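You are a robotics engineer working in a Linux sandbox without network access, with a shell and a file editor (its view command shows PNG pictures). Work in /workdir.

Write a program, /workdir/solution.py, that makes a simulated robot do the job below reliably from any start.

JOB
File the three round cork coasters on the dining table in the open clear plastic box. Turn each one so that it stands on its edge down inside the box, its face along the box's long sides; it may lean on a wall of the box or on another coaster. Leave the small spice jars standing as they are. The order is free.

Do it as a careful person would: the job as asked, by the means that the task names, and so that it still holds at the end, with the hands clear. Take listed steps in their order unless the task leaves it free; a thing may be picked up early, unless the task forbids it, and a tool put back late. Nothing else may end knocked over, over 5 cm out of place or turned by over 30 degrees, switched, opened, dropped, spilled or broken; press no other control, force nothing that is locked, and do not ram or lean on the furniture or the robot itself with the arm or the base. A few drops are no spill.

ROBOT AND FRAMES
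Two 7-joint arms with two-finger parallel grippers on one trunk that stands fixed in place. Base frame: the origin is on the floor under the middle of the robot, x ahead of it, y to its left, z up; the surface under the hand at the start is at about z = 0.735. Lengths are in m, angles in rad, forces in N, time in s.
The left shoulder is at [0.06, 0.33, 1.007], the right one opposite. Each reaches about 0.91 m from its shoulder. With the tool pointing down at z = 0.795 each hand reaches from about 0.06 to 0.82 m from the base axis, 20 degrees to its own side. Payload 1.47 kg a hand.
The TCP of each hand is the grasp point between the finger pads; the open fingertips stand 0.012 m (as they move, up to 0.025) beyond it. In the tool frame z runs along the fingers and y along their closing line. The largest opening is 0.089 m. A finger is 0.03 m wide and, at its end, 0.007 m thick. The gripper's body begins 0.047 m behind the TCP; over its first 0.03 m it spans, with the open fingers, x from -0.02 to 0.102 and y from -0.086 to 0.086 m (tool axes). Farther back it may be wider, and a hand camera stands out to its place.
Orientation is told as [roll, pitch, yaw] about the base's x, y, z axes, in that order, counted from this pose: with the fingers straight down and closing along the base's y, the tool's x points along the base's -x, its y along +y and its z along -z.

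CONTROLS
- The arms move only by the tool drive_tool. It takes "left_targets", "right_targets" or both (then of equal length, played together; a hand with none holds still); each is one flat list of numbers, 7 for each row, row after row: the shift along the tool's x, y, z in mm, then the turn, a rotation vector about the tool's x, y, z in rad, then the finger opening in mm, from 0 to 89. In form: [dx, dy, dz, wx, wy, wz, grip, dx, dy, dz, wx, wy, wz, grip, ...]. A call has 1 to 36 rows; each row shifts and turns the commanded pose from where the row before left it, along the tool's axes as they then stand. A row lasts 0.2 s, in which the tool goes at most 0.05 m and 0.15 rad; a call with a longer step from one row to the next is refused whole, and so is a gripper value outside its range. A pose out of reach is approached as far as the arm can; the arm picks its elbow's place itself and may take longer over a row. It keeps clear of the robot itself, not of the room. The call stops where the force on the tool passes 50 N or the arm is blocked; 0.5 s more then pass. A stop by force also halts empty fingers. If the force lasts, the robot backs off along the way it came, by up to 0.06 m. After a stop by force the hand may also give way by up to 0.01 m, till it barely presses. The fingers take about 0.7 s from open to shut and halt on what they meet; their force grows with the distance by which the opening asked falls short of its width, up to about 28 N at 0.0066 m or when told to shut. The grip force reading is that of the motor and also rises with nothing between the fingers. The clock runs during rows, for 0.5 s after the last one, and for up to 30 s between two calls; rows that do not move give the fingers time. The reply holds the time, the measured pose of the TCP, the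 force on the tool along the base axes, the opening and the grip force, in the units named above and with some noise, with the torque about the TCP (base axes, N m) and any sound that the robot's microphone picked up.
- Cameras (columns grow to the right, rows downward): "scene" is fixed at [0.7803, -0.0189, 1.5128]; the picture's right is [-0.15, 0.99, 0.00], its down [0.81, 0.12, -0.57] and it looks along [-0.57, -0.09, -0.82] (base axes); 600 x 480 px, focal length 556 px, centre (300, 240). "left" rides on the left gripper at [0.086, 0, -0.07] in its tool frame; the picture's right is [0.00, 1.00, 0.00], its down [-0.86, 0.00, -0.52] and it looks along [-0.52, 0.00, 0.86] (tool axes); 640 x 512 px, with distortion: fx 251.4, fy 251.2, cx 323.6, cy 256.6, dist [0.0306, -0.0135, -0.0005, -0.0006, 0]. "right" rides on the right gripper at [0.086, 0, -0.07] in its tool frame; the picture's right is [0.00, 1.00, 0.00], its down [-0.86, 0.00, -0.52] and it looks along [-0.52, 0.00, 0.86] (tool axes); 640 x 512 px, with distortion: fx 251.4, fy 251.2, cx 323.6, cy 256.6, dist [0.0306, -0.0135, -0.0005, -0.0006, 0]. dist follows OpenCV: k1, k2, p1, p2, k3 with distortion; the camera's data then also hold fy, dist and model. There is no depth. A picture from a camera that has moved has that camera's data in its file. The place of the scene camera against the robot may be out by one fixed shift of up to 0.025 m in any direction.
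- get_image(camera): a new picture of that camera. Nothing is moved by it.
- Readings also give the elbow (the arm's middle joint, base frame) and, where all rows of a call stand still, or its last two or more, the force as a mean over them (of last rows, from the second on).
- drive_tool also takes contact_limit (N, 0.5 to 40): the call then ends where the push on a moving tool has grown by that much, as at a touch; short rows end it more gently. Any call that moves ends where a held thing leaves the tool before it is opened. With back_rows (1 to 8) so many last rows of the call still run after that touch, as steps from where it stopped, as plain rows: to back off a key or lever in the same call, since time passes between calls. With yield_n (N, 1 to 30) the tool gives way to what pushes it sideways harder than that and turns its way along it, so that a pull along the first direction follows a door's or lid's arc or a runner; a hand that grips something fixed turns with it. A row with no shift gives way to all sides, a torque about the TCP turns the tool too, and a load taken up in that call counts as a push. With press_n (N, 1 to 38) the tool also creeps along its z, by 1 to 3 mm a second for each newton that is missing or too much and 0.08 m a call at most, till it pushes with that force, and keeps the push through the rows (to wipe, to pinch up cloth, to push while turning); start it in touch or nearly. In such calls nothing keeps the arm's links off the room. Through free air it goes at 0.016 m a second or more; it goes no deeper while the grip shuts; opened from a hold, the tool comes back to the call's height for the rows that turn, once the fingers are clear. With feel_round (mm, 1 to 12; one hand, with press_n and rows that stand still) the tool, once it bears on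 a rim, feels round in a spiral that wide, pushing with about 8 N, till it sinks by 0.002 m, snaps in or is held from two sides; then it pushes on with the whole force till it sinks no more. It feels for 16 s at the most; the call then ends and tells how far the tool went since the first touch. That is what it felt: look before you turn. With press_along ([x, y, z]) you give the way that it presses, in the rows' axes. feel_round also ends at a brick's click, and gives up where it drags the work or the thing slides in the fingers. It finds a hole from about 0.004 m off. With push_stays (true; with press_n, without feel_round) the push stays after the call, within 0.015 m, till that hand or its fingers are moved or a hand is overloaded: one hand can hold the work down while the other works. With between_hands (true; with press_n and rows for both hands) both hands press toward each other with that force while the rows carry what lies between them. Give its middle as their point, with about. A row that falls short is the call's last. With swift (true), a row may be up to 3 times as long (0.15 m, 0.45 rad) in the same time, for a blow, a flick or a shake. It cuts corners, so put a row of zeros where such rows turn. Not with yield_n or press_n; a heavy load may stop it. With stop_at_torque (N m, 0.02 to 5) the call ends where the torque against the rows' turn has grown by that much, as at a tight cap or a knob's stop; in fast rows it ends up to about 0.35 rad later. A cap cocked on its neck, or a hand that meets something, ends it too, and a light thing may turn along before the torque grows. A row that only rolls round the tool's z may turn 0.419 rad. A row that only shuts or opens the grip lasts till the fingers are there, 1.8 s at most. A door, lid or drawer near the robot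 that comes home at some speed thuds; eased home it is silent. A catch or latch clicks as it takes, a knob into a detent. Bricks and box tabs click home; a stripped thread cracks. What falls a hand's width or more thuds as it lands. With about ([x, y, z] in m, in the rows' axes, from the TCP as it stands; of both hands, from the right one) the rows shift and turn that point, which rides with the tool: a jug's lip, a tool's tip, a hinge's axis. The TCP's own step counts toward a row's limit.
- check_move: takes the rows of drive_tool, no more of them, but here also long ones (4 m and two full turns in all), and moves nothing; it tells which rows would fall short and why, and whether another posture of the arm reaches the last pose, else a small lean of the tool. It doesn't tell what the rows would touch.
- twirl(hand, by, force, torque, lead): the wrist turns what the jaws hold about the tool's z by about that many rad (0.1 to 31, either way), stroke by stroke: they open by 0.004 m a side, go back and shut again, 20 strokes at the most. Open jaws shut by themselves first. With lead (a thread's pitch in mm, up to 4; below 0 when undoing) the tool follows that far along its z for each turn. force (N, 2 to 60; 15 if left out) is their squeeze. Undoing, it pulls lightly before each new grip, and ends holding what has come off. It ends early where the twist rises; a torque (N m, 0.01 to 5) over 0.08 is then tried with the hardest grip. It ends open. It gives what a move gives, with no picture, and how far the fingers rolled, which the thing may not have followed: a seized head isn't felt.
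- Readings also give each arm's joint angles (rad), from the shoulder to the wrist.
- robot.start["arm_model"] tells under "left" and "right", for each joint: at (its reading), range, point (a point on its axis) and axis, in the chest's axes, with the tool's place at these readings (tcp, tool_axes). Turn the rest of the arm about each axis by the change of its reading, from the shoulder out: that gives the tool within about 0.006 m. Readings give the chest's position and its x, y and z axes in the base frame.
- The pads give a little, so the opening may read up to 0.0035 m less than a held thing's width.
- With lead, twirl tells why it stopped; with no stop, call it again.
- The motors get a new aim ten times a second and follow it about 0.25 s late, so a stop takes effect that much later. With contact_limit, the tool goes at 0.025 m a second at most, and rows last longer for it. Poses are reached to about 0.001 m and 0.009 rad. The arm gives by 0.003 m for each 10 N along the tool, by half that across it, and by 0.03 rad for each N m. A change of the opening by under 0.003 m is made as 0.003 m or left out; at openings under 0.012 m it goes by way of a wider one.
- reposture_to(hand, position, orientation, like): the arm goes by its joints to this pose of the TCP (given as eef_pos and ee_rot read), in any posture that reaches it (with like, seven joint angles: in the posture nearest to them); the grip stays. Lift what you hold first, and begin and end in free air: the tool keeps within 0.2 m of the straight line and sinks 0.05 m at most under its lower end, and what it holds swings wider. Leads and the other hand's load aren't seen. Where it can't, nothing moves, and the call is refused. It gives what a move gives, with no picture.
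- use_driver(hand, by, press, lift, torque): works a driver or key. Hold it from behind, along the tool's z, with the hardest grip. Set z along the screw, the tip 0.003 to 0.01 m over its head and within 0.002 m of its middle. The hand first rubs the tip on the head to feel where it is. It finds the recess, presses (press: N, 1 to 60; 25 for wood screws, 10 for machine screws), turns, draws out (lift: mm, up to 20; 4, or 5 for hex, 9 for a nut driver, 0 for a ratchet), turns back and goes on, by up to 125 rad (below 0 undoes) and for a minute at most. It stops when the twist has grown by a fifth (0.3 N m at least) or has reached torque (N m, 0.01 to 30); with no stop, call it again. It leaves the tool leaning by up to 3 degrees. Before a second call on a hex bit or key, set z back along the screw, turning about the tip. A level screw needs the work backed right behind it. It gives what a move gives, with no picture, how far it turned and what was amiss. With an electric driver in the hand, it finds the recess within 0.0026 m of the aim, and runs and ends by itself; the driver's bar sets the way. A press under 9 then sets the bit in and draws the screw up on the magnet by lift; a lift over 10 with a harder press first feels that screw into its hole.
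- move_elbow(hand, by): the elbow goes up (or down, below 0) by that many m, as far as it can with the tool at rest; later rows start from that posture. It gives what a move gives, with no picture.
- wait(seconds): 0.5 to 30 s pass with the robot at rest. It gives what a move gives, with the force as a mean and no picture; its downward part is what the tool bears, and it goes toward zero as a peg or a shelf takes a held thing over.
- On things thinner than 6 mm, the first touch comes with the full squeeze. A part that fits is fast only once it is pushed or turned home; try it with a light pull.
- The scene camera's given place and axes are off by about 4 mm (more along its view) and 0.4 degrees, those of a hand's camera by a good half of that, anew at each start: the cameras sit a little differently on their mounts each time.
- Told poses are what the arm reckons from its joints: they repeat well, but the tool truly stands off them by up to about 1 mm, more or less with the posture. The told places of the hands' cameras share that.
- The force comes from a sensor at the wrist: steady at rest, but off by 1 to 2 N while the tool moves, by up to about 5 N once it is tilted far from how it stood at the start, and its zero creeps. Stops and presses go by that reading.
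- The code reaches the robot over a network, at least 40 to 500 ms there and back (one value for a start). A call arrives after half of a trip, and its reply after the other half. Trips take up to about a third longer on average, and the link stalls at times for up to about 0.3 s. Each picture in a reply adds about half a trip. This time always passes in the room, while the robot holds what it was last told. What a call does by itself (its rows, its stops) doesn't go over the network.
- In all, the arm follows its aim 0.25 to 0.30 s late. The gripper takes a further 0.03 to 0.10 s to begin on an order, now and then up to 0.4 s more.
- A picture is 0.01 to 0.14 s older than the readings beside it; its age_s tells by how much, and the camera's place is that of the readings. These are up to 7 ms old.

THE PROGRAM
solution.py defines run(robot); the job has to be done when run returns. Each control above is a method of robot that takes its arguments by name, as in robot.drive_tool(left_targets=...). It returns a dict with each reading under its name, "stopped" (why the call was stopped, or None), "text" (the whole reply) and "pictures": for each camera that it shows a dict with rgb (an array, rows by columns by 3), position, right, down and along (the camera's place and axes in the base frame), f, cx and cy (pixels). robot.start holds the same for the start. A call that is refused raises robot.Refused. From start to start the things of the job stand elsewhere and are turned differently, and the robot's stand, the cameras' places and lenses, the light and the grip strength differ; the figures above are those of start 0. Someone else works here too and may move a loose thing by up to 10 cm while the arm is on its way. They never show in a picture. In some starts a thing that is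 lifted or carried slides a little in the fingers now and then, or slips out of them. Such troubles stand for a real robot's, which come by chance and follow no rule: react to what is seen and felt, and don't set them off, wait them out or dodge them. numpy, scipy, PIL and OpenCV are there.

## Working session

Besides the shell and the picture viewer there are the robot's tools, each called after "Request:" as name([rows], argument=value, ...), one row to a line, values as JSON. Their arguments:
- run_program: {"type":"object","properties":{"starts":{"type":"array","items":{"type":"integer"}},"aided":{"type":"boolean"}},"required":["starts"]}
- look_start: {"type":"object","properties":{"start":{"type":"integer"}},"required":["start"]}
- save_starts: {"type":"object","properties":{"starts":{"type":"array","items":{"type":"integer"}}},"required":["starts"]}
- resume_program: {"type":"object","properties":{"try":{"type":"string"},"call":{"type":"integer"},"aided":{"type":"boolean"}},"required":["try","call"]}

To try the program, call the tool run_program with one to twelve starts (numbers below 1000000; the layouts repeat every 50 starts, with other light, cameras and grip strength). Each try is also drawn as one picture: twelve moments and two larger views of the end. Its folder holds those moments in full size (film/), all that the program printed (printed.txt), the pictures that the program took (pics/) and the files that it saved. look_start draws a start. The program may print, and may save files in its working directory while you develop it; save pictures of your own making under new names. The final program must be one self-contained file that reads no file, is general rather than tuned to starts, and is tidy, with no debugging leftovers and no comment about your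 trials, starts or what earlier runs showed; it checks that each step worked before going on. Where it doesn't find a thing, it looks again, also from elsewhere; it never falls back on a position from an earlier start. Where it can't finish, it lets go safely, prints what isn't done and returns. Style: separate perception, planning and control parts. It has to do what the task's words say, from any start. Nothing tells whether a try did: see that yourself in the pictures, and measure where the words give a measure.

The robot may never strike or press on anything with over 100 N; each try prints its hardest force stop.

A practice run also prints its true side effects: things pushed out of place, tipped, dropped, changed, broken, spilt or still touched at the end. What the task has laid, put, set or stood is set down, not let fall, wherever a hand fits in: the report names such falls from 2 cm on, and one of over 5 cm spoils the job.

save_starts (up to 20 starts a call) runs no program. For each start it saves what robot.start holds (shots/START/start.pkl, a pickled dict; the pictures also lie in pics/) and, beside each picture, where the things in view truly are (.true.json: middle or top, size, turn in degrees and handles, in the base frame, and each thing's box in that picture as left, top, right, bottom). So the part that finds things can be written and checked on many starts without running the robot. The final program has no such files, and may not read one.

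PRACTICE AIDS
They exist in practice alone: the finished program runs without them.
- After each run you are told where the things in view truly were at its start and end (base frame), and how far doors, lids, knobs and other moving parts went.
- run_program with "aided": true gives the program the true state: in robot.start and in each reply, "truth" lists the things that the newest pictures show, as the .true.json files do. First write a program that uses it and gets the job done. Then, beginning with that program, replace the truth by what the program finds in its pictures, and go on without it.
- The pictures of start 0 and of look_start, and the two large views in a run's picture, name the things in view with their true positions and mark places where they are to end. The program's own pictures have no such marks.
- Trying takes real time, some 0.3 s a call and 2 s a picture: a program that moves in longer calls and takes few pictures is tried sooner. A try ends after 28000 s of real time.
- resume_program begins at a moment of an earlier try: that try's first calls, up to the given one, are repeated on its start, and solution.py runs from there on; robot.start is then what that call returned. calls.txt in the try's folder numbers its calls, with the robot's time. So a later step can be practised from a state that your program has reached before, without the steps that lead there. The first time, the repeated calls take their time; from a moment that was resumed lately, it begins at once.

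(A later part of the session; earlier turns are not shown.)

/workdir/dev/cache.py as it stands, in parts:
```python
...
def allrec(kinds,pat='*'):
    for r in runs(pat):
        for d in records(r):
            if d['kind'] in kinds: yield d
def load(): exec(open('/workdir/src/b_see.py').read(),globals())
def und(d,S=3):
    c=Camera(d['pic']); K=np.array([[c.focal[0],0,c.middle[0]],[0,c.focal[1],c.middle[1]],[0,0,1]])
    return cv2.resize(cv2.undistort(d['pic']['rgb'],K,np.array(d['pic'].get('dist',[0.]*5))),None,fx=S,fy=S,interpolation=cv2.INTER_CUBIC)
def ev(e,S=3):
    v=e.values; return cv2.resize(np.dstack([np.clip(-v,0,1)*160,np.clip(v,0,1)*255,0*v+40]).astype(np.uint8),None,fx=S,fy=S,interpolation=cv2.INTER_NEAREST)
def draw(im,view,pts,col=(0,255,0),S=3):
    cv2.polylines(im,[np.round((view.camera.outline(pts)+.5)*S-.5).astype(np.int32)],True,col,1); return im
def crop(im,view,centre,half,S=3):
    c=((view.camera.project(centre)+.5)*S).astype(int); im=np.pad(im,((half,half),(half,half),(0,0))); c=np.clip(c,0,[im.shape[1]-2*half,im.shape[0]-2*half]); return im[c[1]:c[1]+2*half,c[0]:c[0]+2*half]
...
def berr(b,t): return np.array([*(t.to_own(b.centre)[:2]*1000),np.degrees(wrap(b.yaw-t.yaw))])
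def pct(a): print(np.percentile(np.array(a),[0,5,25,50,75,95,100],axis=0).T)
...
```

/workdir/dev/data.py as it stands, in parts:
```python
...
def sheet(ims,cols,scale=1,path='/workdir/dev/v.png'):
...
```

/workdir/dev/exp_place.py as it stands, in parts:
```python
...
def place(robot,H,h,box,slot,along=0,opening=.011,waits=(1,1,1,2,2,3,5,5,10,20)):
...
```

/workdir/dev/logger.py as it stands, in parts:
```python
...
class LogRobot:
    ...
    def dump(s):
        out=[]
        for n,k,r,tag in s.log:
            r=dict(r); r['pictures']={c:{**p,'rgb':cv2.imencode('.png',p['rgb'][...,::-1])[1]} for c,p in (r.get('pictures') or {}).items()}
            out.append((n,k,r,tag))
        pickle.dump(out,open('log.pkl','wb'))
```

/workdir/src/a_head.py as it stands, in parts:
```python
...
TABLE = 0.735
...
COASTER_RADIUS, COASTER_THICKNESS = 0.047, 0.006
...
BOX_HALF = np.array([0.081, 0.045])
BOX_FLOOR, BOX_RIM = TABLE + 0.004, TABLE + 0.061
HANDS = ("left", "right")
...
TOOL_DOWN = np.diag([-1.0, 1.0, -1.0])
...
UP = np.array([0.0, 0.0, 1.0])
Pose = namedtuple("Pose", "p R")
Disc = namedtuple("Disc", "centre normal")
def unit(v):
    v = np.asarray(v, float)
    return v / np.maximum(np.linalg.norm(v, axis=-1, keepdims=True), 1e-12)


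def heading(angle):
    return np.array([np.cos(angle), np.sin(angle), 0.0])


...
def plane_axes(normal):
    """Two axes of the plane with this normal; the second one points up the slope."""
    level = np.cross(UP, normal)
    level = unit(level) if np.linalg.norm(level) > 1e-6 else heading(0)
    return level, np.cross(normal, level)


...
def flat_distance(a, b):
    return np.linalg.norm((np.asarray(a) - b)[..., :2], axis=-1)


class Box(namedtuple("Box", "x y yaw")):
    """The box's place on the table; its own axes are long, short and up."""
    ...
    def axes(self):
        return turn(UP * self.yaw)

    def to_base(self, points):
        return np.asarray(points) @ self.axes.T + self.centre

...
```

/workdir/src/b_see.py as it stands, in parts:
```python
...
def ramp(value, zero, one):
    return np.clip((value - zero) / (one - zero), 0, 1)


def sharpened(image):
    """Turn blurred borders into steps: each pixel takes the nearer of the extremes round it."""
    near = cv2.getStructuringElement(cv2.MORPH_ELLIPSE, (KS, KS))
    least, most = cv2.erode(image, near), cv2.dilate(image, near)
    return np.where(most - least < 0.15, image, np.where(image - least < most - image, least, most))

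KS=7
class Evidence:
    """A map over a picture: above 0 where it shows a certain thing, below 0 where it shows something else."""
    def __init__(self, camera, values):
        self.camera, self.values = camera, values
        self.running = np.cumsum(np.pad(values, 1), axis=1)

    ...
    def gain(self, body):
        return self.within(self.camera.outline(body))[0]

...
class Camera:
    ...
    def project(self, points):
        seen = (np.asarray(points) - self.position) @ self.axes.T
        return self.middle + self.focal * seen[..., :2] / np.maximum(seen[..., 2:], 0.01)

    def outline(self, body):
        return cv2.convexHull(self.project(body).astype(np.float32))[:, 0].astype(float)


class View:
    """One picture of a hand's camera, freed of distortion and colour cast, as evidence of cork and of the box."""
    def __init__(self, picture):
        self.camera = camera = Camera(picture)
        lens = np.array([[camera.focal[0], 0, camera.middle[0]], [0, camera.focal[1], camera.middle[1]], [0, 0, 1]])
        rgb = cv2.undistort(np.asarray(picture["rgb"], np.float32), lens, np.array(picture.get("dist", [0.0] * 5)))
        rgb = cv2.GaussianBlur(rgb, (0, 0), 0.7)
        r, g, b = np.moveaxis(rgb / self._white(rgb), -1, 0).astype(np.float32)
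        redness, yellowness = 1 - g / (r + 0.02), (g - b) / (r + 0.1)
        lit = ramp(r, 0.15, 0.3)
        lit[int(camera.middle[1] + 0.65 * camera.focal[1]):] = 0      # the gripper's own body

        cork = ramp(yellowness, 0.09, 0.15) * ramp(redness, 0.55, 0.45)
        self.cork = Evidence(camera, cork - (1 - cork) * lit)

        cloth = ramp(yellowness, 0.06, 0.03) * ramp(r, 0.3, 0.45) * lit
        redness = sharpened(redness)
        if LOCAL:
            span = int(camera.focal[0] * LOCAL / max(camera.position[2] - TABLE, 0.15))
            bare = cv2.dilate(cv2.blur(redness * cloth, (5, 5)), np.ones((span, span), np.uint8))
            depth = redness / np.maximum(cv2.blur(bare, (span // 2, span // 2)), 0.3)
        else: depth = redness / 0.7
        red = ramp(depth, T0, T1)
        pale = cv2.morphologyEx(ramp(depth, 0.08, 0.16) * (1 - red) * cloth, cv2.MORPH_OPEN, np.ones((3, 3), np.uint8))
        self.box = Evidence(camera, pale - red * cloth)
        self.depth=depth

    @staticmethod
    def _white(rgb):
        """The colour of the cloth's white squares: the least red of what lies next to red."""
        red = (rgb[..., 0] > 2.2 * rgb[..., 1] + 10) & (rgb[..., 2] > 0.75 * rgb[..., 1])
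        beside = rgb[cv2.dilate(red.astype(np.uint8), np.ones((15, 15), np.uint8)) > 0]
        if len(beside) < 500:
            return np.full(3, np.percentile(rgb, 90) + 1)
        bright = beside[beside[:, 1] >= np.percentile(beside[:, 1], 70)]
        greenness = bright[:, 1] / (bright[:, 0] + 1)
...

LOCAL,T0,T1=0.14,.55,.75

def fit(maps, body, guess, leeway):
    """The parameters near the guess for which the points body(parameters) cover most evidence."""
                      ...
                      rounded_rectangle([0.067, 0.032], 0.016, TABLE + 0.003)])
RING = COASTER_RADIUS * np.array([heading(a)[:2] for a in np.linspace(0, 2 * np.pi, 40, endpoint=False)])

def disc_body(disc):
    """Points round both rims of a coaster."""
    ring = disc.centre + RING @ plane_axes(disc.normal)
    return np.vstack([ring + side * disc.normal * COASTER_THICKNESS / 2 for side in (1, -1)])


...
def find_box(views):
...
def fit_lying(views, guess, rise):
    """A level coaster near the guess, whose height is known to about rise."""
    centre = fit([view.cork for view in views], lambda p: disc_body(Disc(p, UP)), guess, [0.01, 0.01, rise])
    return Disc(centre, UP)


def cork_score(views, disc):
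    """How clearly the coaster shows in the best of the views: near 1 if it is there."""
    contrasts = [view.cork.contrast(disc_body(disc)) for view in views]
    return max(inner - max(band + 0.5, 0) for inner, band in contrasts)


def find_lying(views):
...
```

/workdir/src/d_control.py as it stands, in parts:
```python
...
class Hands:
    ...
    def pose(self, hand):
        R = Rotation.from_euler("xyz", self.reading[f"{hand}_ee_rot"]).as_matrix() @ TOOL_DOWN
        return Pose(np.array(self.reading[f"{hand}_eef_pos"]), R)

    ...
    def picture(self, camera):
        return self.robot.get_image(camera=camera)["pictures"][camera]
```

View /workdir/dev/v.png

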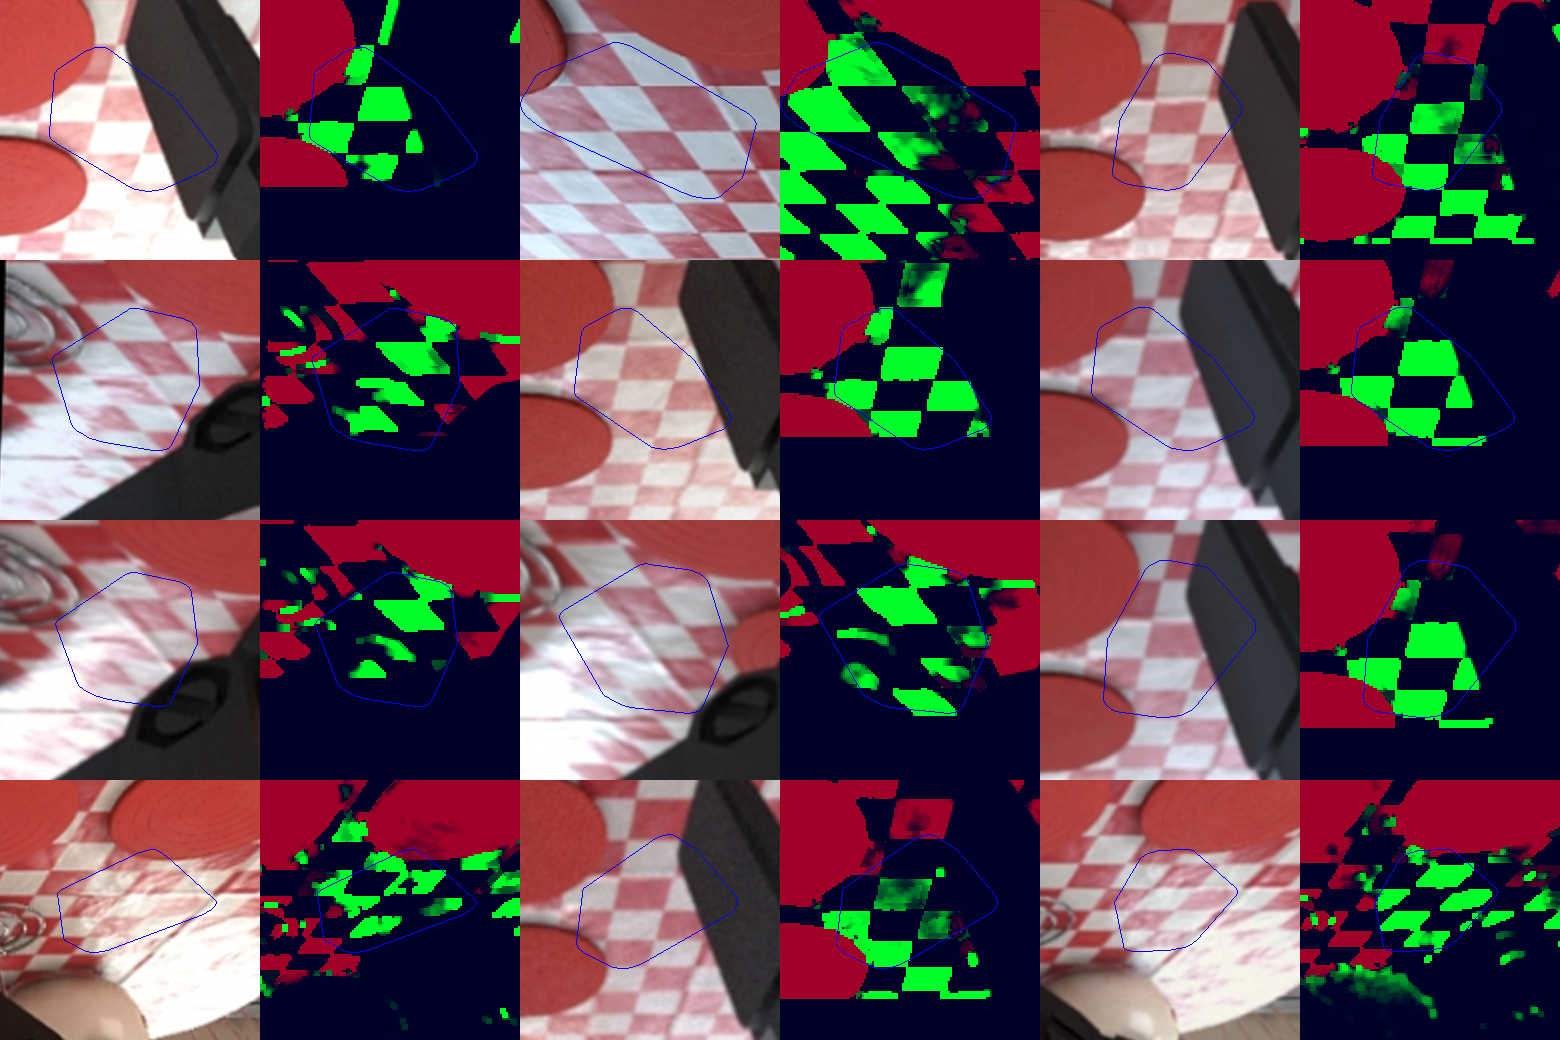

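```bash
cd /workdir; python - <<'E'
s=open('src/b_see.py').read()
a=s.index("        cloth = ramp(yellowness"); b=s.index("    @staticmethod")
s=s[:a]+'''        steep = ramp(-camera.rays(r.shape)[..., 2], 0.6, 0.7)           # seen at a slant, the cloth glares
        cloth = ramp(yellowness, 0.06, 0.03) * ramp(r, 0.3, 0.45) * lit * steep
        redness = sharpened(redness)
        red = ramp(redness, 0.39, 0.53)
        pale = cv2.morphologyEx(ramp(redness, 0.055, 0.11) * (1 - red) * cloth, cv2.MORPH_OPEN, np.ones((3, 3), np.uint8))
        self.box = Evidence(camera, pale - red * cloth)

'''+s[b:]
s=s.replace("LOCAL,T0,T1=0.14,.55,.75\n","").replace("KS=7\n","\n").replace("(KS, KS)","(7, 7)")
s=s.replace('''    def outline(self''','''    def rays(self, shape):
        """The direction in which each pixel looks."""
        rows, columns = np.indices(shape)
        sideways = (np.dstack([columns, rows]) - self.middle) / self.focal
        return unit(sideways @ self.axes[:2] + self.axes[2])

    def outline(self''')
s=s.replace("self.camera, self.values = camera, values\n","self.camera, self.values = camera, values.astype(np.float32)\n")
open('src/b_see.py','w').write(s)
E
cat > dev/t9.py <<'E'
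exec(open('/workdir/dev/cache.py').read())
S=pickle.load(open('/tmp/S.pkl','rb')); good=[]; L=[]; t0=time.time(); fa=[]; bx=[]
for s in S:
    vs=[View(p) for p in s['pics']]
    if not s['name'].startswith('shot'):
        F=find_box(vs); fa+=[sc for sc,b in F if flat_distance(b.centre,s['box'].centre)>=.05]; bx.append([F[0][0],*berr(F[0][1],s['box'])])
    for k,v in enumerate(vs):
      for sc,s0,h,d in find_lying([v]):
        e=min((d.centre-c for c in s['coasters']),key=np.linalg.norm)
        if np.linalg.norm(e)<.015: good.append([sc,s0,h,*e*1000])
        else: L.append((sc,s0,h,s,k,v,d,e))
print((time.time()-t0)/len(S),len(good)); pct(good); pct(bx); print(sorted(fa)[-5:])
L.sort(key=lambda l:-l[0]); ims=[]
for sc,s0,h,s,k,v,d,e in L[:12]:
    print(s['name'],'%.2f %.2f %.3f'%(sc,s0,h),d.centre,e)
    for im in (und({'pic':s['pics'][k]},2),ev(v.cork,2)):
        draw(im,v,disc_body(d),(0,0,255),2); ims.append(crop(im,v,d.centre,130,2))
sheet(ims,6,1)
E
python dev/t9.py
```

```text
0.25535801918275897 255
[[  0.321   0.515   0.955   0.972   0.977   0.981   0.985]
 [  0.903   0.959   1.728   1.865   1.897   1.94    1.965]
 [  0.735   0.735   0.831   0.831   0.831   0.831   0.831]
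 [ -8.422  -4.485  -1.664   0.233   1.928   4.38    8.155]
 [-13.083  -7.722  -2.777  -0.566   2.414   9.221  13.822]
 [-13.204  -9.435  -6.933  -5.1    -3.358  -0.623   4.238]]
[[ 0.331  0.35   0.541  0.694  0.806  0.894  0.909]
 [-6.373 -4.542 -1.536 -0.527  2.27   9.021  9.204]
 [-8.578 -5.76  -2.487 -1.159  0.586  3.455  5.769]
 [-4.978 -2.138 -0.84  -0.301  0.348  1.493  3.81 ]]
[np.float64(0.018453667101859243), np.float64(0.019289749142257003), np.float64(0.02219518749419547), np.float64(0.03365109416034113), np.float64(0.12680348736238256)]
shot10 0.96 1.87 0.831 [0.509 0.14  0.825] [ 0.009  0.01  -0.009]
/013_start7 0.96 1.73 0.831 [ 0.369 -0.039  0.822] [-0.001  0.011 -0.012]
/011_start5 0.96 1.72 0.831 [ 0.368 -0.041  0.82 ] [-0.002  0.009 -0.014]
/013_start5 0.96 1.72 0.831 [ 0.368 -0.042  0.82 ] [-0.002  0.008 -0.014]
/011_start7 0.96 1.73 0.831 [ 0.369 -0.04   0.823] [-0.001  0.01  -0.011]
011_start11 0.95 1.81 0.831 [ 0.363 -0.011  0.825] [-0.007 -0.011 -0.009]
/009_start2 0.95 1.87 0.831 [ 0.362 -0.011  0.823] [-0.008 -0.011 -0.011]
011_start14 0.95 1.83 0.831 [ 0.361 -0.01   0.82 ] [-0.009 -0.01  -0.014]
shot1 0.95 0.95 0.735 [ 0.659 -0.547  0.781] [ 0.209 -0.347 -0.053]
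/009_start0 0.95 1.81 0.831 [ 0.361 -0.064  0.824] [-0.009 -0.014 -0.01 ]
/009_start4 0.95 1.82 0.831 [ 0.36  -0.066  0.823] [-0.01  -0.016 -0.011]
/013_start8 0.94 1.85 0.831 [ 0.365 -0.064  0.824] [-0.005 -0.014 -0.01 ]
```

View /workdir/dev/v.png

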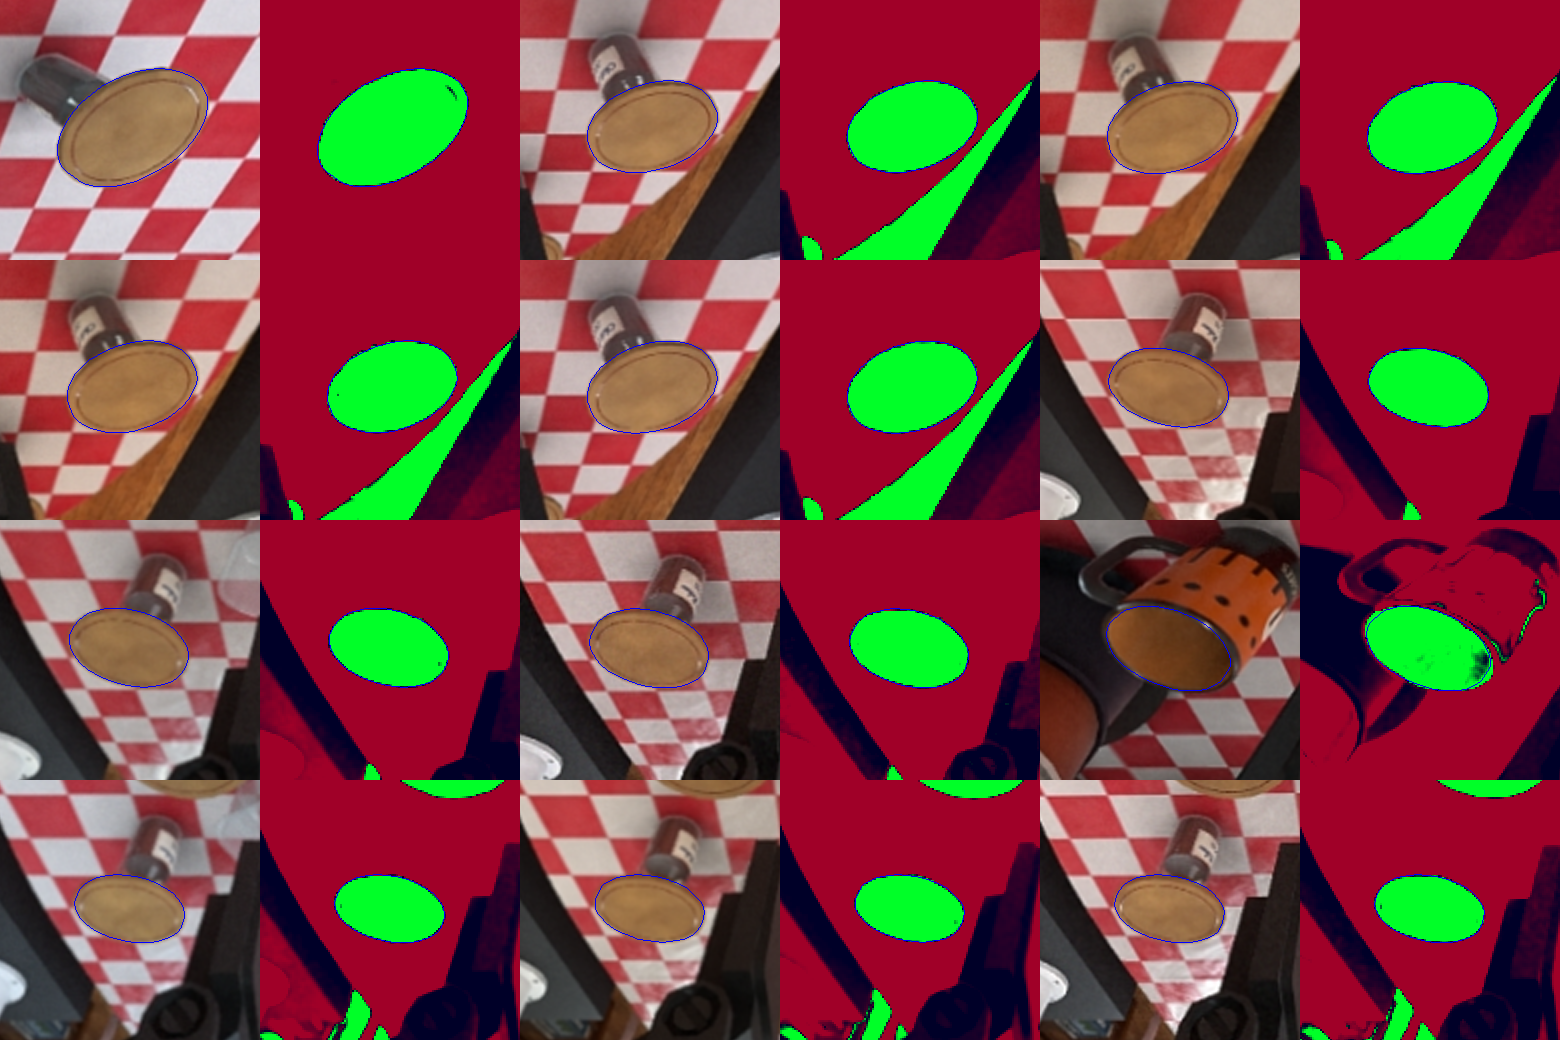

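```bash
cd /workdir; cat > dev/t10.py <<'E'
exec(open('/workdir/dev/cache.py').read())
R=[d for d in allrec(['over','survey','after'])]
pickle.dump(R,open('/tmp/R2.pkl','wb'))
def body(c,r,t):
    ring=c+np.column_stack([RING*r/COASTER_RADIUS,np.zeros(len(RING))]); return np.vstack([ring+UP*t/2,ring-UP*t/2])
for kind in ('over','survey'):
  out=[]
  for d in R:
    if d['kind']!=kind: continue
    v=View(d['pic'])
    for t in d['coasters']:
        c=np.array(t['centre'])
        if abs(c[2]-.834)>.002 or (kind=='over' and flat_distance(c,d['pose'].p)>.11) or cork_score([v],Disc(c,UP))<.7: continue
        p=fit([v.cork],lambda p:body(np.array([p[0],p[1],c[2]]),p[2],p[3]),[c[0],c[1],.047,.005],[.01,.01,.003,.003])
        out.append([*((p[:2]-c[:2])*1000),*p[2:]*1000])
  print(kind,len(out)); pct(out)
E
python dev/t10.py
```

```text
over 56
[[-4.955 -4.174 -2.452  0.074  2.88   5.113  6.012]
 [-4.991 -4.416 -2.465 -0.203  1.391  3.106  5.47 ]
 [45.44  45.548 46.001 46.442 47.109 47.314 47.68 ]
 [ 3.787  4.291  4.587  4.991  5.373  5.971  6.322]]
survey 83
[[-3.135 -2.788 -1.123 -0.412  1.357  4.971  6.211]
 [-4.784 -3.655 -1.117  0.21   1.783  4.452  6.928]
 [44.791 45.238 45.638 46.104 46.452 46.805 47.226]
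 [ 3.076  3.469  4.164  4.417  4.724  5.112  6.036]]
```

```bash
cd /workdir; python - <<'E'
s=open('src/b_see.py').read()
s=s.replace("RING = COASTER_RADIUS * np","RING = (COASTER_RADIUS - 0.0006) * np")
s=s.replace("side * disc.normal * COASTER_THICKNESS / 2 for","side * disc.normal * (COASTER_THICKNESS - 0.001) / 2 for")
s=s.replace('"""Points round both rims of a coaster."""','"""Points round both rims of a coaster, a little in from its rounded edges."""')
open('src/b_see.py','w').write(s)
E
cat > dev/t10.py <<'E'
exec(open('/workdir/dev/cache.py').read())
R=pickle.load(open('/tmp/R2.pkl','rb'))
out=[]
for d in R:
    if d['kind']!='over': continue
    v=View(d['pic'])
    for t in d['coasters']:
        c=np.array(t['centre'])
        if abs(c[2]-.834)>.002 or flat_distance(c,d['pose'].p)>.11: continue
        f=fit_lying([v],c+[.005,-.005,0],.003); e=d['pose'].R.T@(f.centre-c)*1000
        out.append([*e,cork_score([v],f)]); print(d['run'][-7:],d['cam'][0],e.round(1),'%.2f'%out[-1][-1],end=' | ')
print(); pct(out)
E
python dev/t10.py
```

```text
_start0 l [-1.8 -3.1  1. ] 0.97 | _start0 l [-1.7 -3.7  0.8] 0.97 | _start0 r [ 2.5 -0.4  0.3] 0.98 | _start1 l [ 3.3 -1.7 -0.6] 0.97 | _start1 l [ 3.7 -2.2 -1.1] 0.97 | _start1 r [-1.4 -1.7  1.1] 0.98 | _start0 l [-2.4 -3.2  1.3] 0.97 | _start0 l [-2.1 -3.8  1. ] 0.97 | _start0 r [ 2.5 -0.6  0.4] 0.98 | _start2 l [-2.3 -1.6  4.1] 0.96 | _start2 l [-1.7 -2.2  3.8] 0.97 | _start2 r [0.6 0.1 3. ] 0.98 | _start3 l [0.3 2.  1.1] 0.96 | _start3 l [0.3 1.9 1.2] 0.97 | _start3 r [-2.2  0.5  3.6] 0.98 | _start4 r [-0.3 -2.7  2.8] 0.98 | _start4 r [-0.2 -2.6  1.8] 0.98 | _start4 l [-1.5 -4.2  2.3] 0.96 | start10 l [ 1.8 -2.1 -2.6] 0.96 | start10 l [ 1.8 -2.2 -2.9] 0.97 | start10 r [-3.   1.4  0.9] 0.98 | start11 l [-2.1 -1.6  2.3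] 0.97 | start11 l [-1.4 -1.5  2.2] 0.98 | start11 r [ 0.6 -0.9 -1.6] 0.98 | start12 r [ 1.2 -1.8  0.2] 0.98 | start12 r [ 1.9 -0.7 -0.7] 0.97 | start12 l [-0.2  0.3  1.1] 0.97 | start13 l [ 1.6  0.1 -2.3] 0.96 | start13 l [ 2.1 -0.2 -2.2] 0.97 | start14 l [ 0.7 -3.2  7. ] 0.96 | start14 l [ 1.1 -3.7  7. ] 0.97 | start14 r [-0.3 -1.6  4.1] 0.98 | start15 l [ 0.1 -2.8  1.3] 0.96 | start15 l [ 0.6 -3.5  0.6] 0.96 | start16 l [ 2.   0.4 -5.4] 0.97 | start16 l [ 2.5  0.3 -5.5] 0.97 | start16 r [ 1.8 -2.1 -2.1] 0.98 | _start5 l [ 2.1 -3.2  0.2] 0.97 | _start5 l [ 2.  -2.4  1.3] 0.98 | _start5 r [-0.8 -2.2  5.9] 0.98 | _start6 l [ 0.5  0.5 -2.6] 0.96 | _start6 l [ 1.4 -0.2 -3.4] 0.96 | _start6 r [-1.7 -1.1 -1.6] 0.98 | _start7 r [-2.2 -1.7  6.1] 0.98 | _start7 r [-1.7 -1.8  5.5] 0.98 | _start7 l [-2.  -2.3  1.4] 0.97 | _start8 l [3.7 0.6 0.1] 0.96 | _start8 l [ 4.1  0.3 -0.2] 0.96 | _start8 r [-1.   1.1  1.9] 0.97 | _start9 l [-2.7 -2.5 -1.5] 0.97 | _start9 r [-0.1  1.9 -1.7] 0.98 | _start9 l [-2.7 -2.8 -1.1] 0.98 | start10 l [ 1.5 -2.  -2.6] 0.96 | start10 l [ 1.9 -2.6 -3. ] 0.97 | start10 r [-2.6  1.8  0.9] 0.98 | _start5 l [ 2.1 -2.7  0.4] 0.97 | _start5 l [ 2.3 -2.7  1. ] 0.98 | _start5 r [-0.8 -1.8  5.3] 0.98 | _start7 r [-2.4 -2.2  6.4] 0.98 | _start7 r [-2.2 -1.8  5.5] 0.97 | _start7 l [-1.4 -2.   1.3] 0.97 | _start8 l [ 3.7  0.4 -0.1] 0.95 | _start8 l [ 3.7  0.1 -0.5] 0.96 | _start8 r [-1.   1.   1.5] 0.98 | 
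[[-3.008 -2.599 -1.74   0.206  1.875  3.681  4.068]
 [-4.183 -3.663 -2.497 -1.751  0.126  1.724  2.015]
 [-5.499 -3.005 -1.088  0.926  2.199  6.095  6.981]
 [ 0.954  0.958  0.965  0.971  0.978  0.981  0.982]]
```

```bash
cd /workdir; cat > dev/t11.py <<'E'
exec(open('/workdir/dev/cache.py').read())
ims=[]
for s,h in ((14,'left'),(16,'left'),(7,'right')):
    st=pickle.load(open(f'/workdir/shots/{s}/start.pkl','rb')); p=st['pictures'][h]; v=View(p)
    P=Pose(np.array(st[h+'_eef_pos']),Rotation.from_euler('xyz',st[h+'_ee_rot']).as_matrix()@TOOL_DOWN)
    print(P.R.T@(v.camera.position-P.p),v.camera.axes@P.R,v.camera.focal,v.camera.middle,st[h+'_width'])
    im=und({'pic':p},4); im=(255*(im/255.)**.7).astype(np.uint8)
    for sg in (1,-1):
        b=np.array(list(itertools.product((-.015,.015),(sg*.0444,sg*.0514),(.012,.002))))
        draw(im,v,P.p+b@P.R.T,S=4)
    ims.append(im[880:1480,560:2000])
sheet(ims,1,.8)
E
python dev/t11.py
```

```text
[ 0.086 -0.    -0.07 ] [[ 0.     1.     0.003]
 [-0.856  0.002 -0.518]
 [-0.518 -0.003  0.856]] [251.4 251.2] [323.6 256.6] 0.0888
[ 0.086 -0.    -0.07 ] [[ 0.002  1.    -0.   ]
 [-0.856  0.002 -0.518]
 [-0.518  0.001  0.856]] [251.4 251.2] [323.6 256.6] 0.0887
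[ 0.085 -0.001 -0.071] [[-0.001  1.    -0.001]
 [-0.856 -0.001 -0.517]
 [-0.518  0.     0.856]] [251.4 251.2] [323.6 256.6] 0.0889
```

View /workdir/dev/v.png

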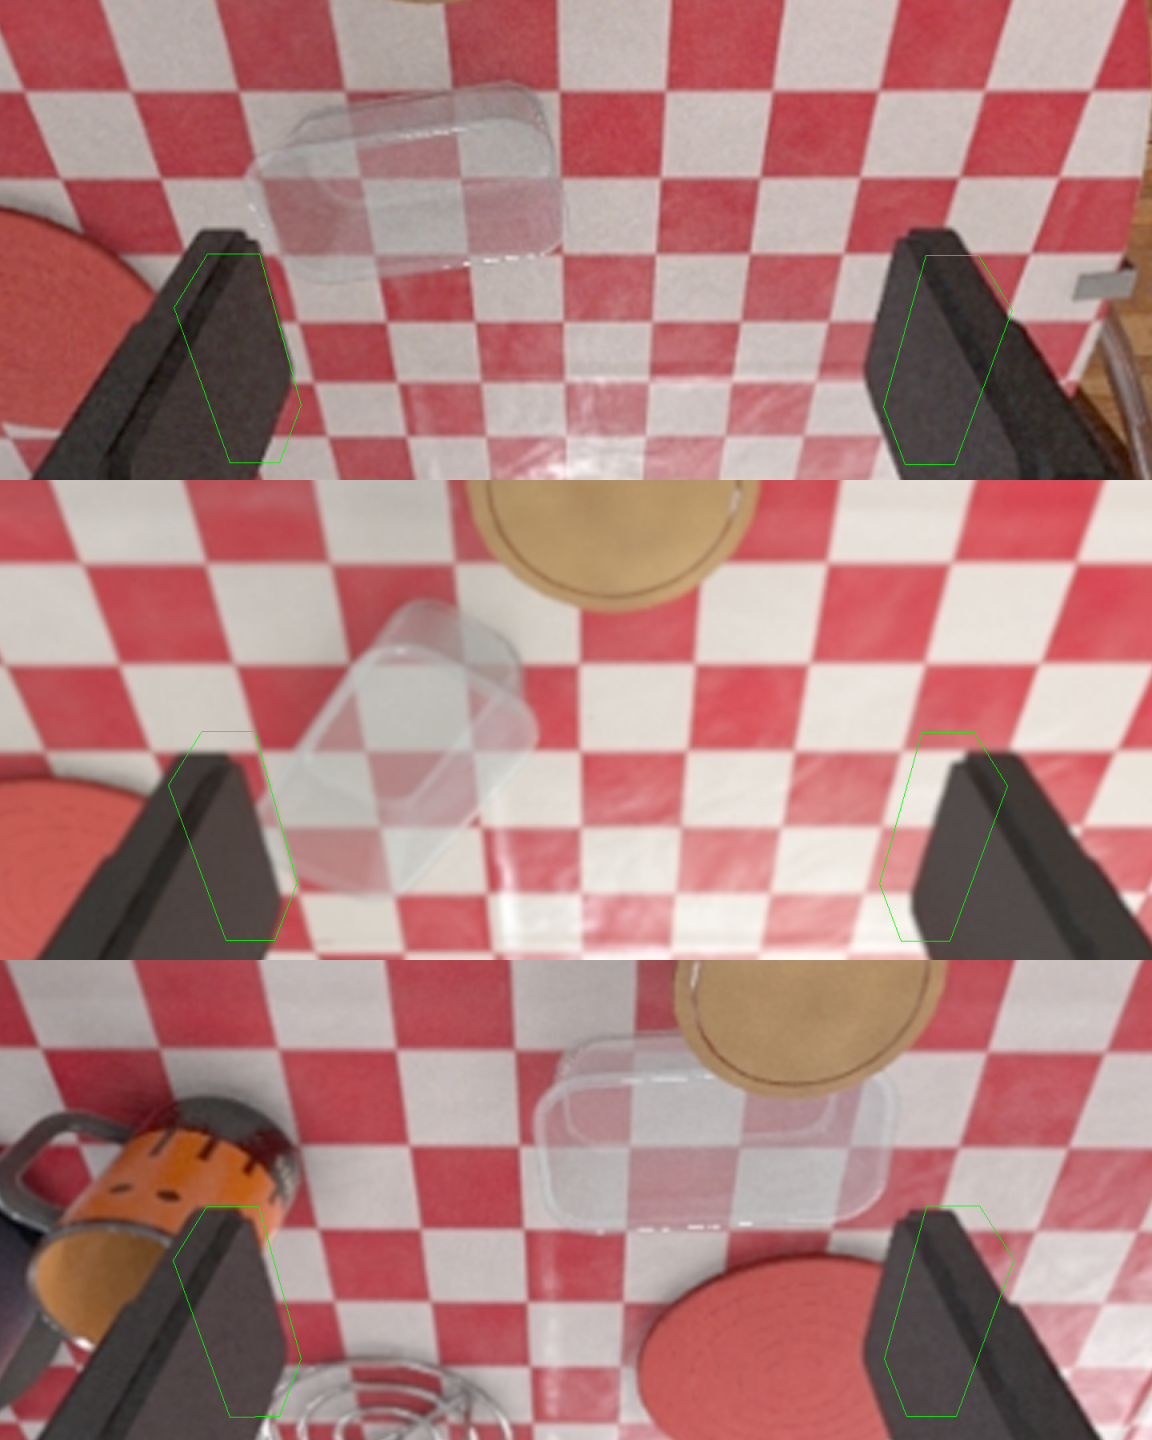

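```bash
cd /workdir; cat > dev/t11.py <<'E'
exec(open('/workdir/dev/cache.py').read())
def dark(p):
    c=Camera(p); lens=np.array([[c.focal[0],0,c.middle[0]],[0,c.focal[1],c.middle[1]],[0,0,1]])
    rgb=cv2.GaussianBlur(cv2.undistort(np.asarray(p['rgb'],np.float32),lens,np.array(p['dist'])),(0,0),.7)
    r=(rgb/View._white(rgb))[...,0]
    return c,r
def finger(sg,w,hw=.015,t0=.0065,t1=.010): return np.array([(x,sg*(w/2+y),z) for x in (-hw,hw) for y,z in ((0,.012),(t0,.012),(0,-.02),(t1,-.02))])
def calib(p,P,w,dims=None):
    c,r=dark(p); e=ramp(r,TH+.1,TH-.1)*2-1
    tips=c.project(P.p+np.array([(0,s*w/2,.012) for s in (1,-1)])@P.R.T)
    near=np.linalg.norm(np.dstack(np.indices(r.shape)[::-1])[:,:,None]-tips,axis=-1).min(-1)<RAD
    E=Evidence(c,e*near)
    def loss(x):
        d=x[3:]*.001+[.015,.0065,.010] if dims is None else dims
        return .5*x@x-sum(E.gain(P.p+(finger(s,w,*d)+x[:3]*.001)@P.R.T) for s in (1,-1))
    n=6 if dims is None else 3; x=np.zeros(n)
    for size in (2,.7): x=minimize(loss,x,method='Nelder-Mead',options={'initial_simplex':x+size*np.vstack([np.zeros(n),np.eye(n)]),'xatol':.02,'fatol':.3}).x
    return x,-loss(x)/np.maximum(E.values,0).sum()
TH=.5;RAD=40
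D={}
for s in range(40):
  st=pickle.load(open(f'/workdir/shots/{s}/start.pkl','rb'))
  for h in HANDS:
    P=Pose(np.array(st[h+'_eef_pos']),Rotation.from_euler('xyz',st[h+'_ee_rot']).as_matrix()@TOOL_DOWN); D[s,h]=(st['pictures'][h],P,st[h+'_width'])
X=np.array([calib(*D[k])[0] for k in list(D)[::2]]); print(np.median(X,0),X.std(0))
dims=np.median(X,0)[3:]*.001+[.015,.0065,.010]
C={k:calib(*D[k],dims) for k in D}; X=np.array([c[0] for c in C.values()]); print(X.mean(0),X.std(0),np.sort([c[1] for c in C.values()])[:12])
R=pickle.load(open('/tmp/R2.pkl','rb')); out=[]
for d in R:
    if d['kind']!='over': continue
    v=View(d['pic'])
    for t in d['coasters']:
        c=np.array(t['centre'])
        if abs(c[2]-.834)>.002 or flat_distance(c,d['pose'].p)>.11: continue
        f=fit_lying([v],c+[.005,-.005,0],.003); e=d['pose'].R.T@(f.centre-c)*1000
        x,q=C[int(d['run'].split('start')[1]),d['cam']]; out.append([*e,*(e-x),q])
out=np.array(out); pct(out); print(out.std(0))
E
python dev/t11.py
```

```text
[ 0.945 -0.025 -1.283 -0.645  0.786 -1.904] [1.646 1.388 2.383 0.143 0.228 0.657]
[ 0.884 -0.164 -1.848] [1.651 1.469 2.287] [0.931 0.96  0.961 0.968 0.973 0.973 0.975 0.975 0.978 0.978 0.979 0.979]
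[[-3.008 -2.599 -1.74   0.206  1.875  3.681  4.068]
 [-4.183 -3.663 -2.497 -1.751  0.126  1.724  2.015]
 [-5.499 -3.005 -1.088  0.926  2.199  6.095  6.981]
 [-2.57  -2.415 -1.619 -1.187 -0.514  3.092  3.884]
 [-2.427 -2.213 -1.299 -0.704  0.014  0.878  1.699]
 [ 1.28   1.492  1.958  2.49   2.999  3.99   4.346]
 [ 0.931  0.961  0.981  0.983  0.985  0.987  0.987]]
[2.    1.598 2.825 1.364 0.916 0.734 0.011]
```

```bash
cd /workdir; cat > src/b_see.py <<'E'
# ======================================================================================
# Perception: cork is told by its yellowness, the box by how it pales the cloth's red squares.
# A thing is located by moving its model's outline until it covers the most evidence of it.
# ======================================================================================

def ramp(value, zero, one):
    return np.clip((value - zero) / (one - zero), 0, 1)


def sharpened(image):
    """Turn blurred borders into steps: each pixel takes the nearer of the extremes round it."""
    near = cv2.getStructuringElement(cv2.MORPH_ELLIPSE, (7, 7))
    least, most = cv2.erode(image, near), cv2.dilate(image, near)
    return np.where(most - least < 0.15, image, np.where(image - least < most - image, least, most))


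def cloth_white(rgb):
    """The colour of the cloth's white squares: the least red of what lies next to red."""
    red = (rgb[..., 0] > 2.2 * rgb[..., 1] + 10) & (rgb[..., 2] > 0.75 * rgb[..., 1])
    beside = rgb[cv2.dilate(red.astype(np.uint8), np.ones((15, 15), np.uint8)) > 0]
    if len(beside) < 500:
        return np.full(3, np.percentile(rgb, 90) + 1)
    bright = beside[beside[:, 1] >= np.percentile(beside[:, 1], 70)]
    greenness = bright[:, 1] / (bright[:, 0] + 1)
    return np.median(bright[greenness >= np.median(greenness)], axis=0) + 1


class Camera:
    """Where a picture was taken from; mount is how far the camera sits off its told place, in its own axes."""

    def __init__(self, picture, mount):
        self.axes = np.array([picture["right"], picture["down"], picture["along"]], float)
        self.position = picture["position"] + mount @ self.axes
        self.focal = np.array([picture["f"], picture.get("fy", picture["f"])])
        self.middle = np.array([picture["cx"], picture["cy"]])
        self.pixels = np.dstack(np.indices(picture["rgb"].shape[:2])[::-1])

    def undistorted(self, picture):
        lens = np.array([[self.focal[0], 0, self.middle[0]], [0, self.focal[1], self.middle[1]], [0, 0, 1]])
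        return cv2.undistort(np.asarray(picture["rgb"], np.float32), lens, np.array(picture.get("dist", [0.0] * 5)))

    def project(self, points):
        seen = (np.asarray(points) - self.position) @ self.axes.T
        return self.middle + self.focal * seen[..., :2] / np.maximum(seen[..., 2:], 0.01)

    def rays(self):
        return unit((self.pixels - self.middle) / self.focal @ self.axes[:2] + self.axes[2])

    def outline(self, body):
        return cv2.convexHull(self.project(body).astype(np.float32))[:, 0].astype(float)


class Evidence:
    """A map over a picture: up to 1 where it shows a certain thing, down to -1 where it shows something else."""

    def __init__(self, camera, values):
        self.camera, self.values = camera, values.astype(np.float32)
        self.running = np.cumsum(np.pad(self.values, 1), axis=1)

    def at(self, grid):
        return cv2.remap(self.values, self.camera.project(grid).astype(np.float32), None, cv2.INTER_LINEAR)

    def _within(self, outline):
        """The map's sum inside a convex outline, from the running sums along it, and the outline's area."""
        corners = np.vstack([outline, outline[:1]])
        run = np.append(0, np.cumsum(np.abs(np.diff(corners[:, 1]))))
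        marks = np.union1d(np.linspace(0, run[-1], 241), run)
        u, v = np.interp(marks, run, corners[:, 0]), np.interp(marks, run, corners[:, 1])
        u, v, rise = (u[1:] + u[:-1]) / 2, (v[1:] + v[:-1]) / 2, np.diff(v)
        return map_coordinates(self.running, [v + 1, u + 0.5], order=1, mode="nearest") @ rise, u @ rise

    def covered(self, body):
        return self._within(self.camera.outline(body))[0]

    def contrast(self, body):
        """The map's mean inside the body's outline, and in a band round it."""
        outline = self.camera.outline(body)
        middle = outline.mean(axis=0)
        (inner, area), (outer, more) = self._within(outline), self._within(middle + 1.3 * (outline - middle))
        return inner / (area + 1), (outer - inner) / (more - area + 1)

    def without(self, bodies):
        """The same map, saying nothing where these bodies are."""
        values = self.values.copy()
        for body in bodies:
            outline = np.round(self.camera.outline(body)).astype(np.int32)
            cv2.fillConvexPoly(values, outline, 0)
            cv2.polylines(values, [outline], True, 0, 2)
        return Evidence(self.camera, values)


class View:
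    """One picture of a hand's camera, as evidence of cork, of the box and of the black fingers."""

    def __init__(self, picture, mount):
        self.camera = camera = Camera(picture, mount)
        rgb = cv2.GaussianBlur(camera.undistorted(picture), (0, 0), 0.7)
        r, g, b = np.moveaxis(rgb / cloth_white(rgb), -1, 0).astype(np.float32)
        redness, yellowness = 1 - g / (r + 0.02), (g - b) / (r + 0.1)
        self.fingers = Evidence(camera, 2 * ramp(r, 0.6, 0.4) - 1)

        lit = ramp(r, 0.15, 0.3)
        lit[int(camera.middle[1] + 0.65 * camera.focal[1]):] = 0      # the gripper's own body
        cork = ramp(yellowness, 0.09, 0.15) * ramp(redness, 0.55, 0.45)
        self.cork = Evidence(camera, cork - (1 - cork) * lit)

        steep = ramp(-camera.rays()[..., 2], 0.6, 0.7)                # seen at a slant, the cloth glares
        cloth = ramp(yellowness, 0.06, 0.03) * ramp(r, 0.3, 0.45) * lit * steep
        redness = sharpened(redness)
        red = ramp(redness, 0.39, 0.53)
        pale = cv2.morphologyEx(ramp(redness, 0.055, 0.11) * (1 - red) * cloth, cv2.MORPH_OPEN, np.ones((3, 3), np.uint8))
        self.box = Evidence(camera, pale - red * cloth)


def rounded_rectangle(half, radius, height):
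    """Points on the round corners of a level rectangle."""
    corner = [np.asarray(half) - radius + radius * heading(a)[:2] for a in np.linspace(0, np.pi / 2, 7)]
    ring = np.vstack([np.multiply(corner, signs) for signs in itertools.product((1, -1), repeat=2)])
    return np.column_stack([ring, np.full(len(ring), height)])


# Convex bodies, as points: the box in its own axes, an open finger in the hand's, a coaster's rounded rim.
BOX_BODY = np.vstack([rounded_rectangle(BOX_HALF, 0.026, BOX_RIM - 0.0015),
                      rounded_rectangle([0.067, 0.032], 0.016, TABLE + 0.003)])
FINGER_BODY = np.array([(x, y, z) for x in (-0.0134, 0.0153) for y, z in ((0, 0.01), (0.0073, 0.01), (0, -0.022), (0.008, -0.022))])
RIM = (COASTER_RADIUS - 0.0006) * np.array([heading(a)[:2] for a in np.linspace(0, 2 * np.pi, 40, endpoint=False)])


def disc_body(disc):
    rim = disc.centre + RIM @ plane_axes(disc.normal)
    return np.vstack([rim + side * disc.normal * (COASTER_THICKNESS - 0.001) / 2 for side in (1, -1)])


def fit(gain, guess, leeway, tries=((),)):
    """The parameters near the guess that gain most; leeway is how far each may be expected to stray.

    The search begins at the best of the tries, which are changes of the first parameters in units of their leeway.
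    """
    guess, leeway = np.array(guess, float), np.array(leeway, float)

    def loss(change):
        return 3 * change @ change - gain(guess + change * leeway)

    change = min((np.pad(np.array(first, float), (0, len(guess) - len(first))) for first in tries), key=loss)
    for size in (0.7, 0.3):
        simplex = change + size * np.vstack([np.zeros(len(guess)), np.eye(len(guess))])
        change = minimize(loss, change, method="Nelder-Mead", options={"initial_simplex": simplex, "xatol": 0.02, "fatol": 1}).x
    return guess + change * leeway


def measure_mount(view, pose, opening):
    """How far the camera sits off its told place, from where it sees the tips of the open fingers."""
    fingers = [pose.p + (FINGER_BODY + [0, opening / 2, 0]) * [1, side, 1] @ pose.R.T for side in (1, -1)]
    tips = view.camera.project([(finger[0] + finger[4]) / 2 for finger in fingers])
    near = np.linalg.norm(view.camera.pixels[:, :, None] - tips, axis=-1).min(axis=-1) < 40
    evidence = Evidence(view.camera, view.fingers.values * near)

    def gain(shift):
        return sum(evidence.covered(finger + shift) for finger in fingers)

    shift = fit(gain, np.zeros(3), np.full(3, 0.003))
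    clear = gain(shift) > 0.9 * np.maximum(evidence.values, 0).sum()
    return -view.camera.axes @ shift * clear


def fit_box(views, guess, leeway=0.01):
    def gain(place):
        return sum(view.box.covered(Box(*place[:3]).to_base(BOX_BODY) + UP * place[3]) for view in views)
    return Box(*fit(gain, [*guess, 0], [leeway, leeway, 12 * leeway, 0.001])[:3])


def fit_disc(evidence, place, guess, leeway, tries=((),)):
    """The coaster place(parameters) that fits the evidence best."""
    return place(fit(lambda p: sum(e.covered(disc_body(place(p))) for e in evidence), guess, leeway, tries))


def box_score(views, box):
    """How clearly the box shows at this place in the best of the views: about 0.7 if it is there."""
    contrasts = [view.box.contrast(box.to_base(BOX_BODY)) for view in views]
    return max(2 * min(inner, -band) for inner, band in contrasts)


def held_disc(pose, grip):
    return Disc(pose.p + pose.R @ grip, pose.R[:, 1])


def fit_held(view, pose, grip):
    """Where the pinched coaster now is in the hand's axes."""
    disc = fit_disc([view.cork], lambda p: held_disc(pose, p[[0, 2, 1]]), grip[[0, 2, 1]], [0.008, 0.005, 0.001],
                    itertools.product(range(-5, 6), range(-2, 6, 2)))
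    return (disc.centre - pose.p) @ pose.R * [1, 0, 1]
E
python - <<'E'
s=open('/workdir/dev/cache.py').read()
s=s.replace("c=Camera(d['pic']); K","c=Camera(d['pic'],np.zeros(3)); K")
s+='''
_m={}
def mount(d):
    s=int(d['run'].split('start')[1]); h=d['cam']
    if (s,h) not in _m:
        st=pickle.load(open(f'/workdir/shots/{s}/start.pkl','rb')); P=Pose(np.array(st[h+'_eef_pos']),Rotation.from_euler('xyz',st[h+'_ee_rot']).as_matrix()@TOOL_DOWN)
        _m[s,h]=measure_mount(View(st['pictures'][h],np.zeros(3)),P,st[h+'_width'])
    return _m[s,h]
def V(d): return View(d['pic'],mount(d))
'''
open('/workdir/dev/cache.py','w').write(s)
E
cat > dev/t12.py <<'E'
exec(open('/workdir/dev/cache.py').read())
R=pickle.load(open('/tmp/R.pkl','rb'))
P=[(a,b) for a,b in zip(R,R[1:]) if a['kind']=='overbox' and b['kind']=='mouth' and a['run']==b['run']]
rng=np.random.default_rng(0); out=[]; t0=time.time(); H=[]
for a,b in P:
    vs=[V(a),V(b)]; g=Box(*(np.array(b['box'])+rng.normal(size=3)*[.004,.004,.04]))
    f1=fit_box(vs[:1],g); f3=fit_box(vs,f1)
    out.append([*berr(f1,a['box']),*berr(f3,b['box']),box_score(vs[:1],f1),box_score(vs[1:],f3)])
    for d,v in zip((a,b),vs):
        p=d['pose']; t=min(d['coasters'],key=lambda t:np.linalg.norm(t['centre']-p.p)); gt=p.R.T@(t['centre']-p.p)
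        g=fit_held(v,p,np.array([0,0,.05])); H.append([*(g-gt)*1000,v.cork.contrast(disc_body(held_disc(p,g)))[0]])
        if abs(g-gt).max()>.005: print(d['run'][-11:],d['i'],g,gt)
out=np.array(out); pct(out); print(np.sqrt((out**2).mean(0))); pct(H); print((time.time()-t0)/len(P))
E
python dev/t12.py
```

```text
011_start12 45 [0.003 0.    0.046] [0.001 0.001 0.051]
011_start12 68 [ 0.003 -0.     0.04 ] [-0.     0.     0.049]
/011_start5 65 [ 0.003 -0.     0.044] [0.   0.   0.05]
/011_start6 67 [0.031 0.    0.031] [0.    0.001 0.049]
/011_start8 23 [0.007 0.    0.047] [ 0.003 -0.     0.052]
/011_start8 43 [ 0.007 -0.     0.046] [0.002 0.001 0.051]
/011_start8 65 [-0.    -0.     0.045] [-0.001  0.001  0.05 ]
/011_start9 45 [0.005 0.    0.045] [-0.    -0.001  0.049]
/011_start9 65 [ 0.01  -0.     0.042] [-0.001 -0.001  0.051]
/011_start9 67 [ 0.01  -0.     0.042] [-0.001 -0.001  0.051]
013_start10 67 [ 0.03 -0.    0.04] [ 0.029 -0.     0.047]
013_start10 69 [ 0.031 -0.     0.04 ] [ 0.029 -0.     0.047]
/013_start5 66 [0.031 0.    0.041] [0.029 0.    0.049]
/013_start5 68 [0.03  0.    0.041] [0.028 0.    0.051]
/013_start7 66 [0.03  0.    0.046] [0.029 0.001 0.051]
/013_start8 21 [ 0.008 -0.     0.051] [ 0.003 -0.     0.056]
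/013_start8 66 [ 0.035 -0.     0.042] [ 0.034 -0.001  0.048]
/013_start8 68 [ 0.036 -0.     0.041] [ 0.036 -0.     0.048]
[[-2.519 -2.061 -1.268 -0.461  0.583  3.392  5.033]
 [-1.472 -1.341 -0.806 -0.281  0.236  1.728  2.031]
 [-2.598 -1.388 -0.456  0.047  0.665  1.259  1.588]
 [-2.822 -2.174 -1.199 -0.405  0.532  3.52   4.859]
 [-1.36  -1.155 -0.724 -0.195  0.357  1.469  1.74 ]
 [-1.864 -1.087 -0.392 -0.047  0.397  0.908  1.441]
 [ 0.332  0.402  0.574  0.661  0.77   0.85   0.916]
 [ 0.216  0.386  0.516  0.62   0.717  0.805  0.828]]
[1.662 0.926 0.854 1.629 0.772 0.62  0.672 0.622]
[[ -0.376   0.502   1.327   1.946   2.652   4.564  30.682]
 [ -1.209  -0.958  -0.434  -0.072   0.279   0.915   1.514]
 [-18.276  -7.941  -4.582  -2.858  -1.954  -0.425   0.623]
 [  0.484   0.593   0.75    0.812   0.872   0.911   0.925]]
0.17228405371956204
```

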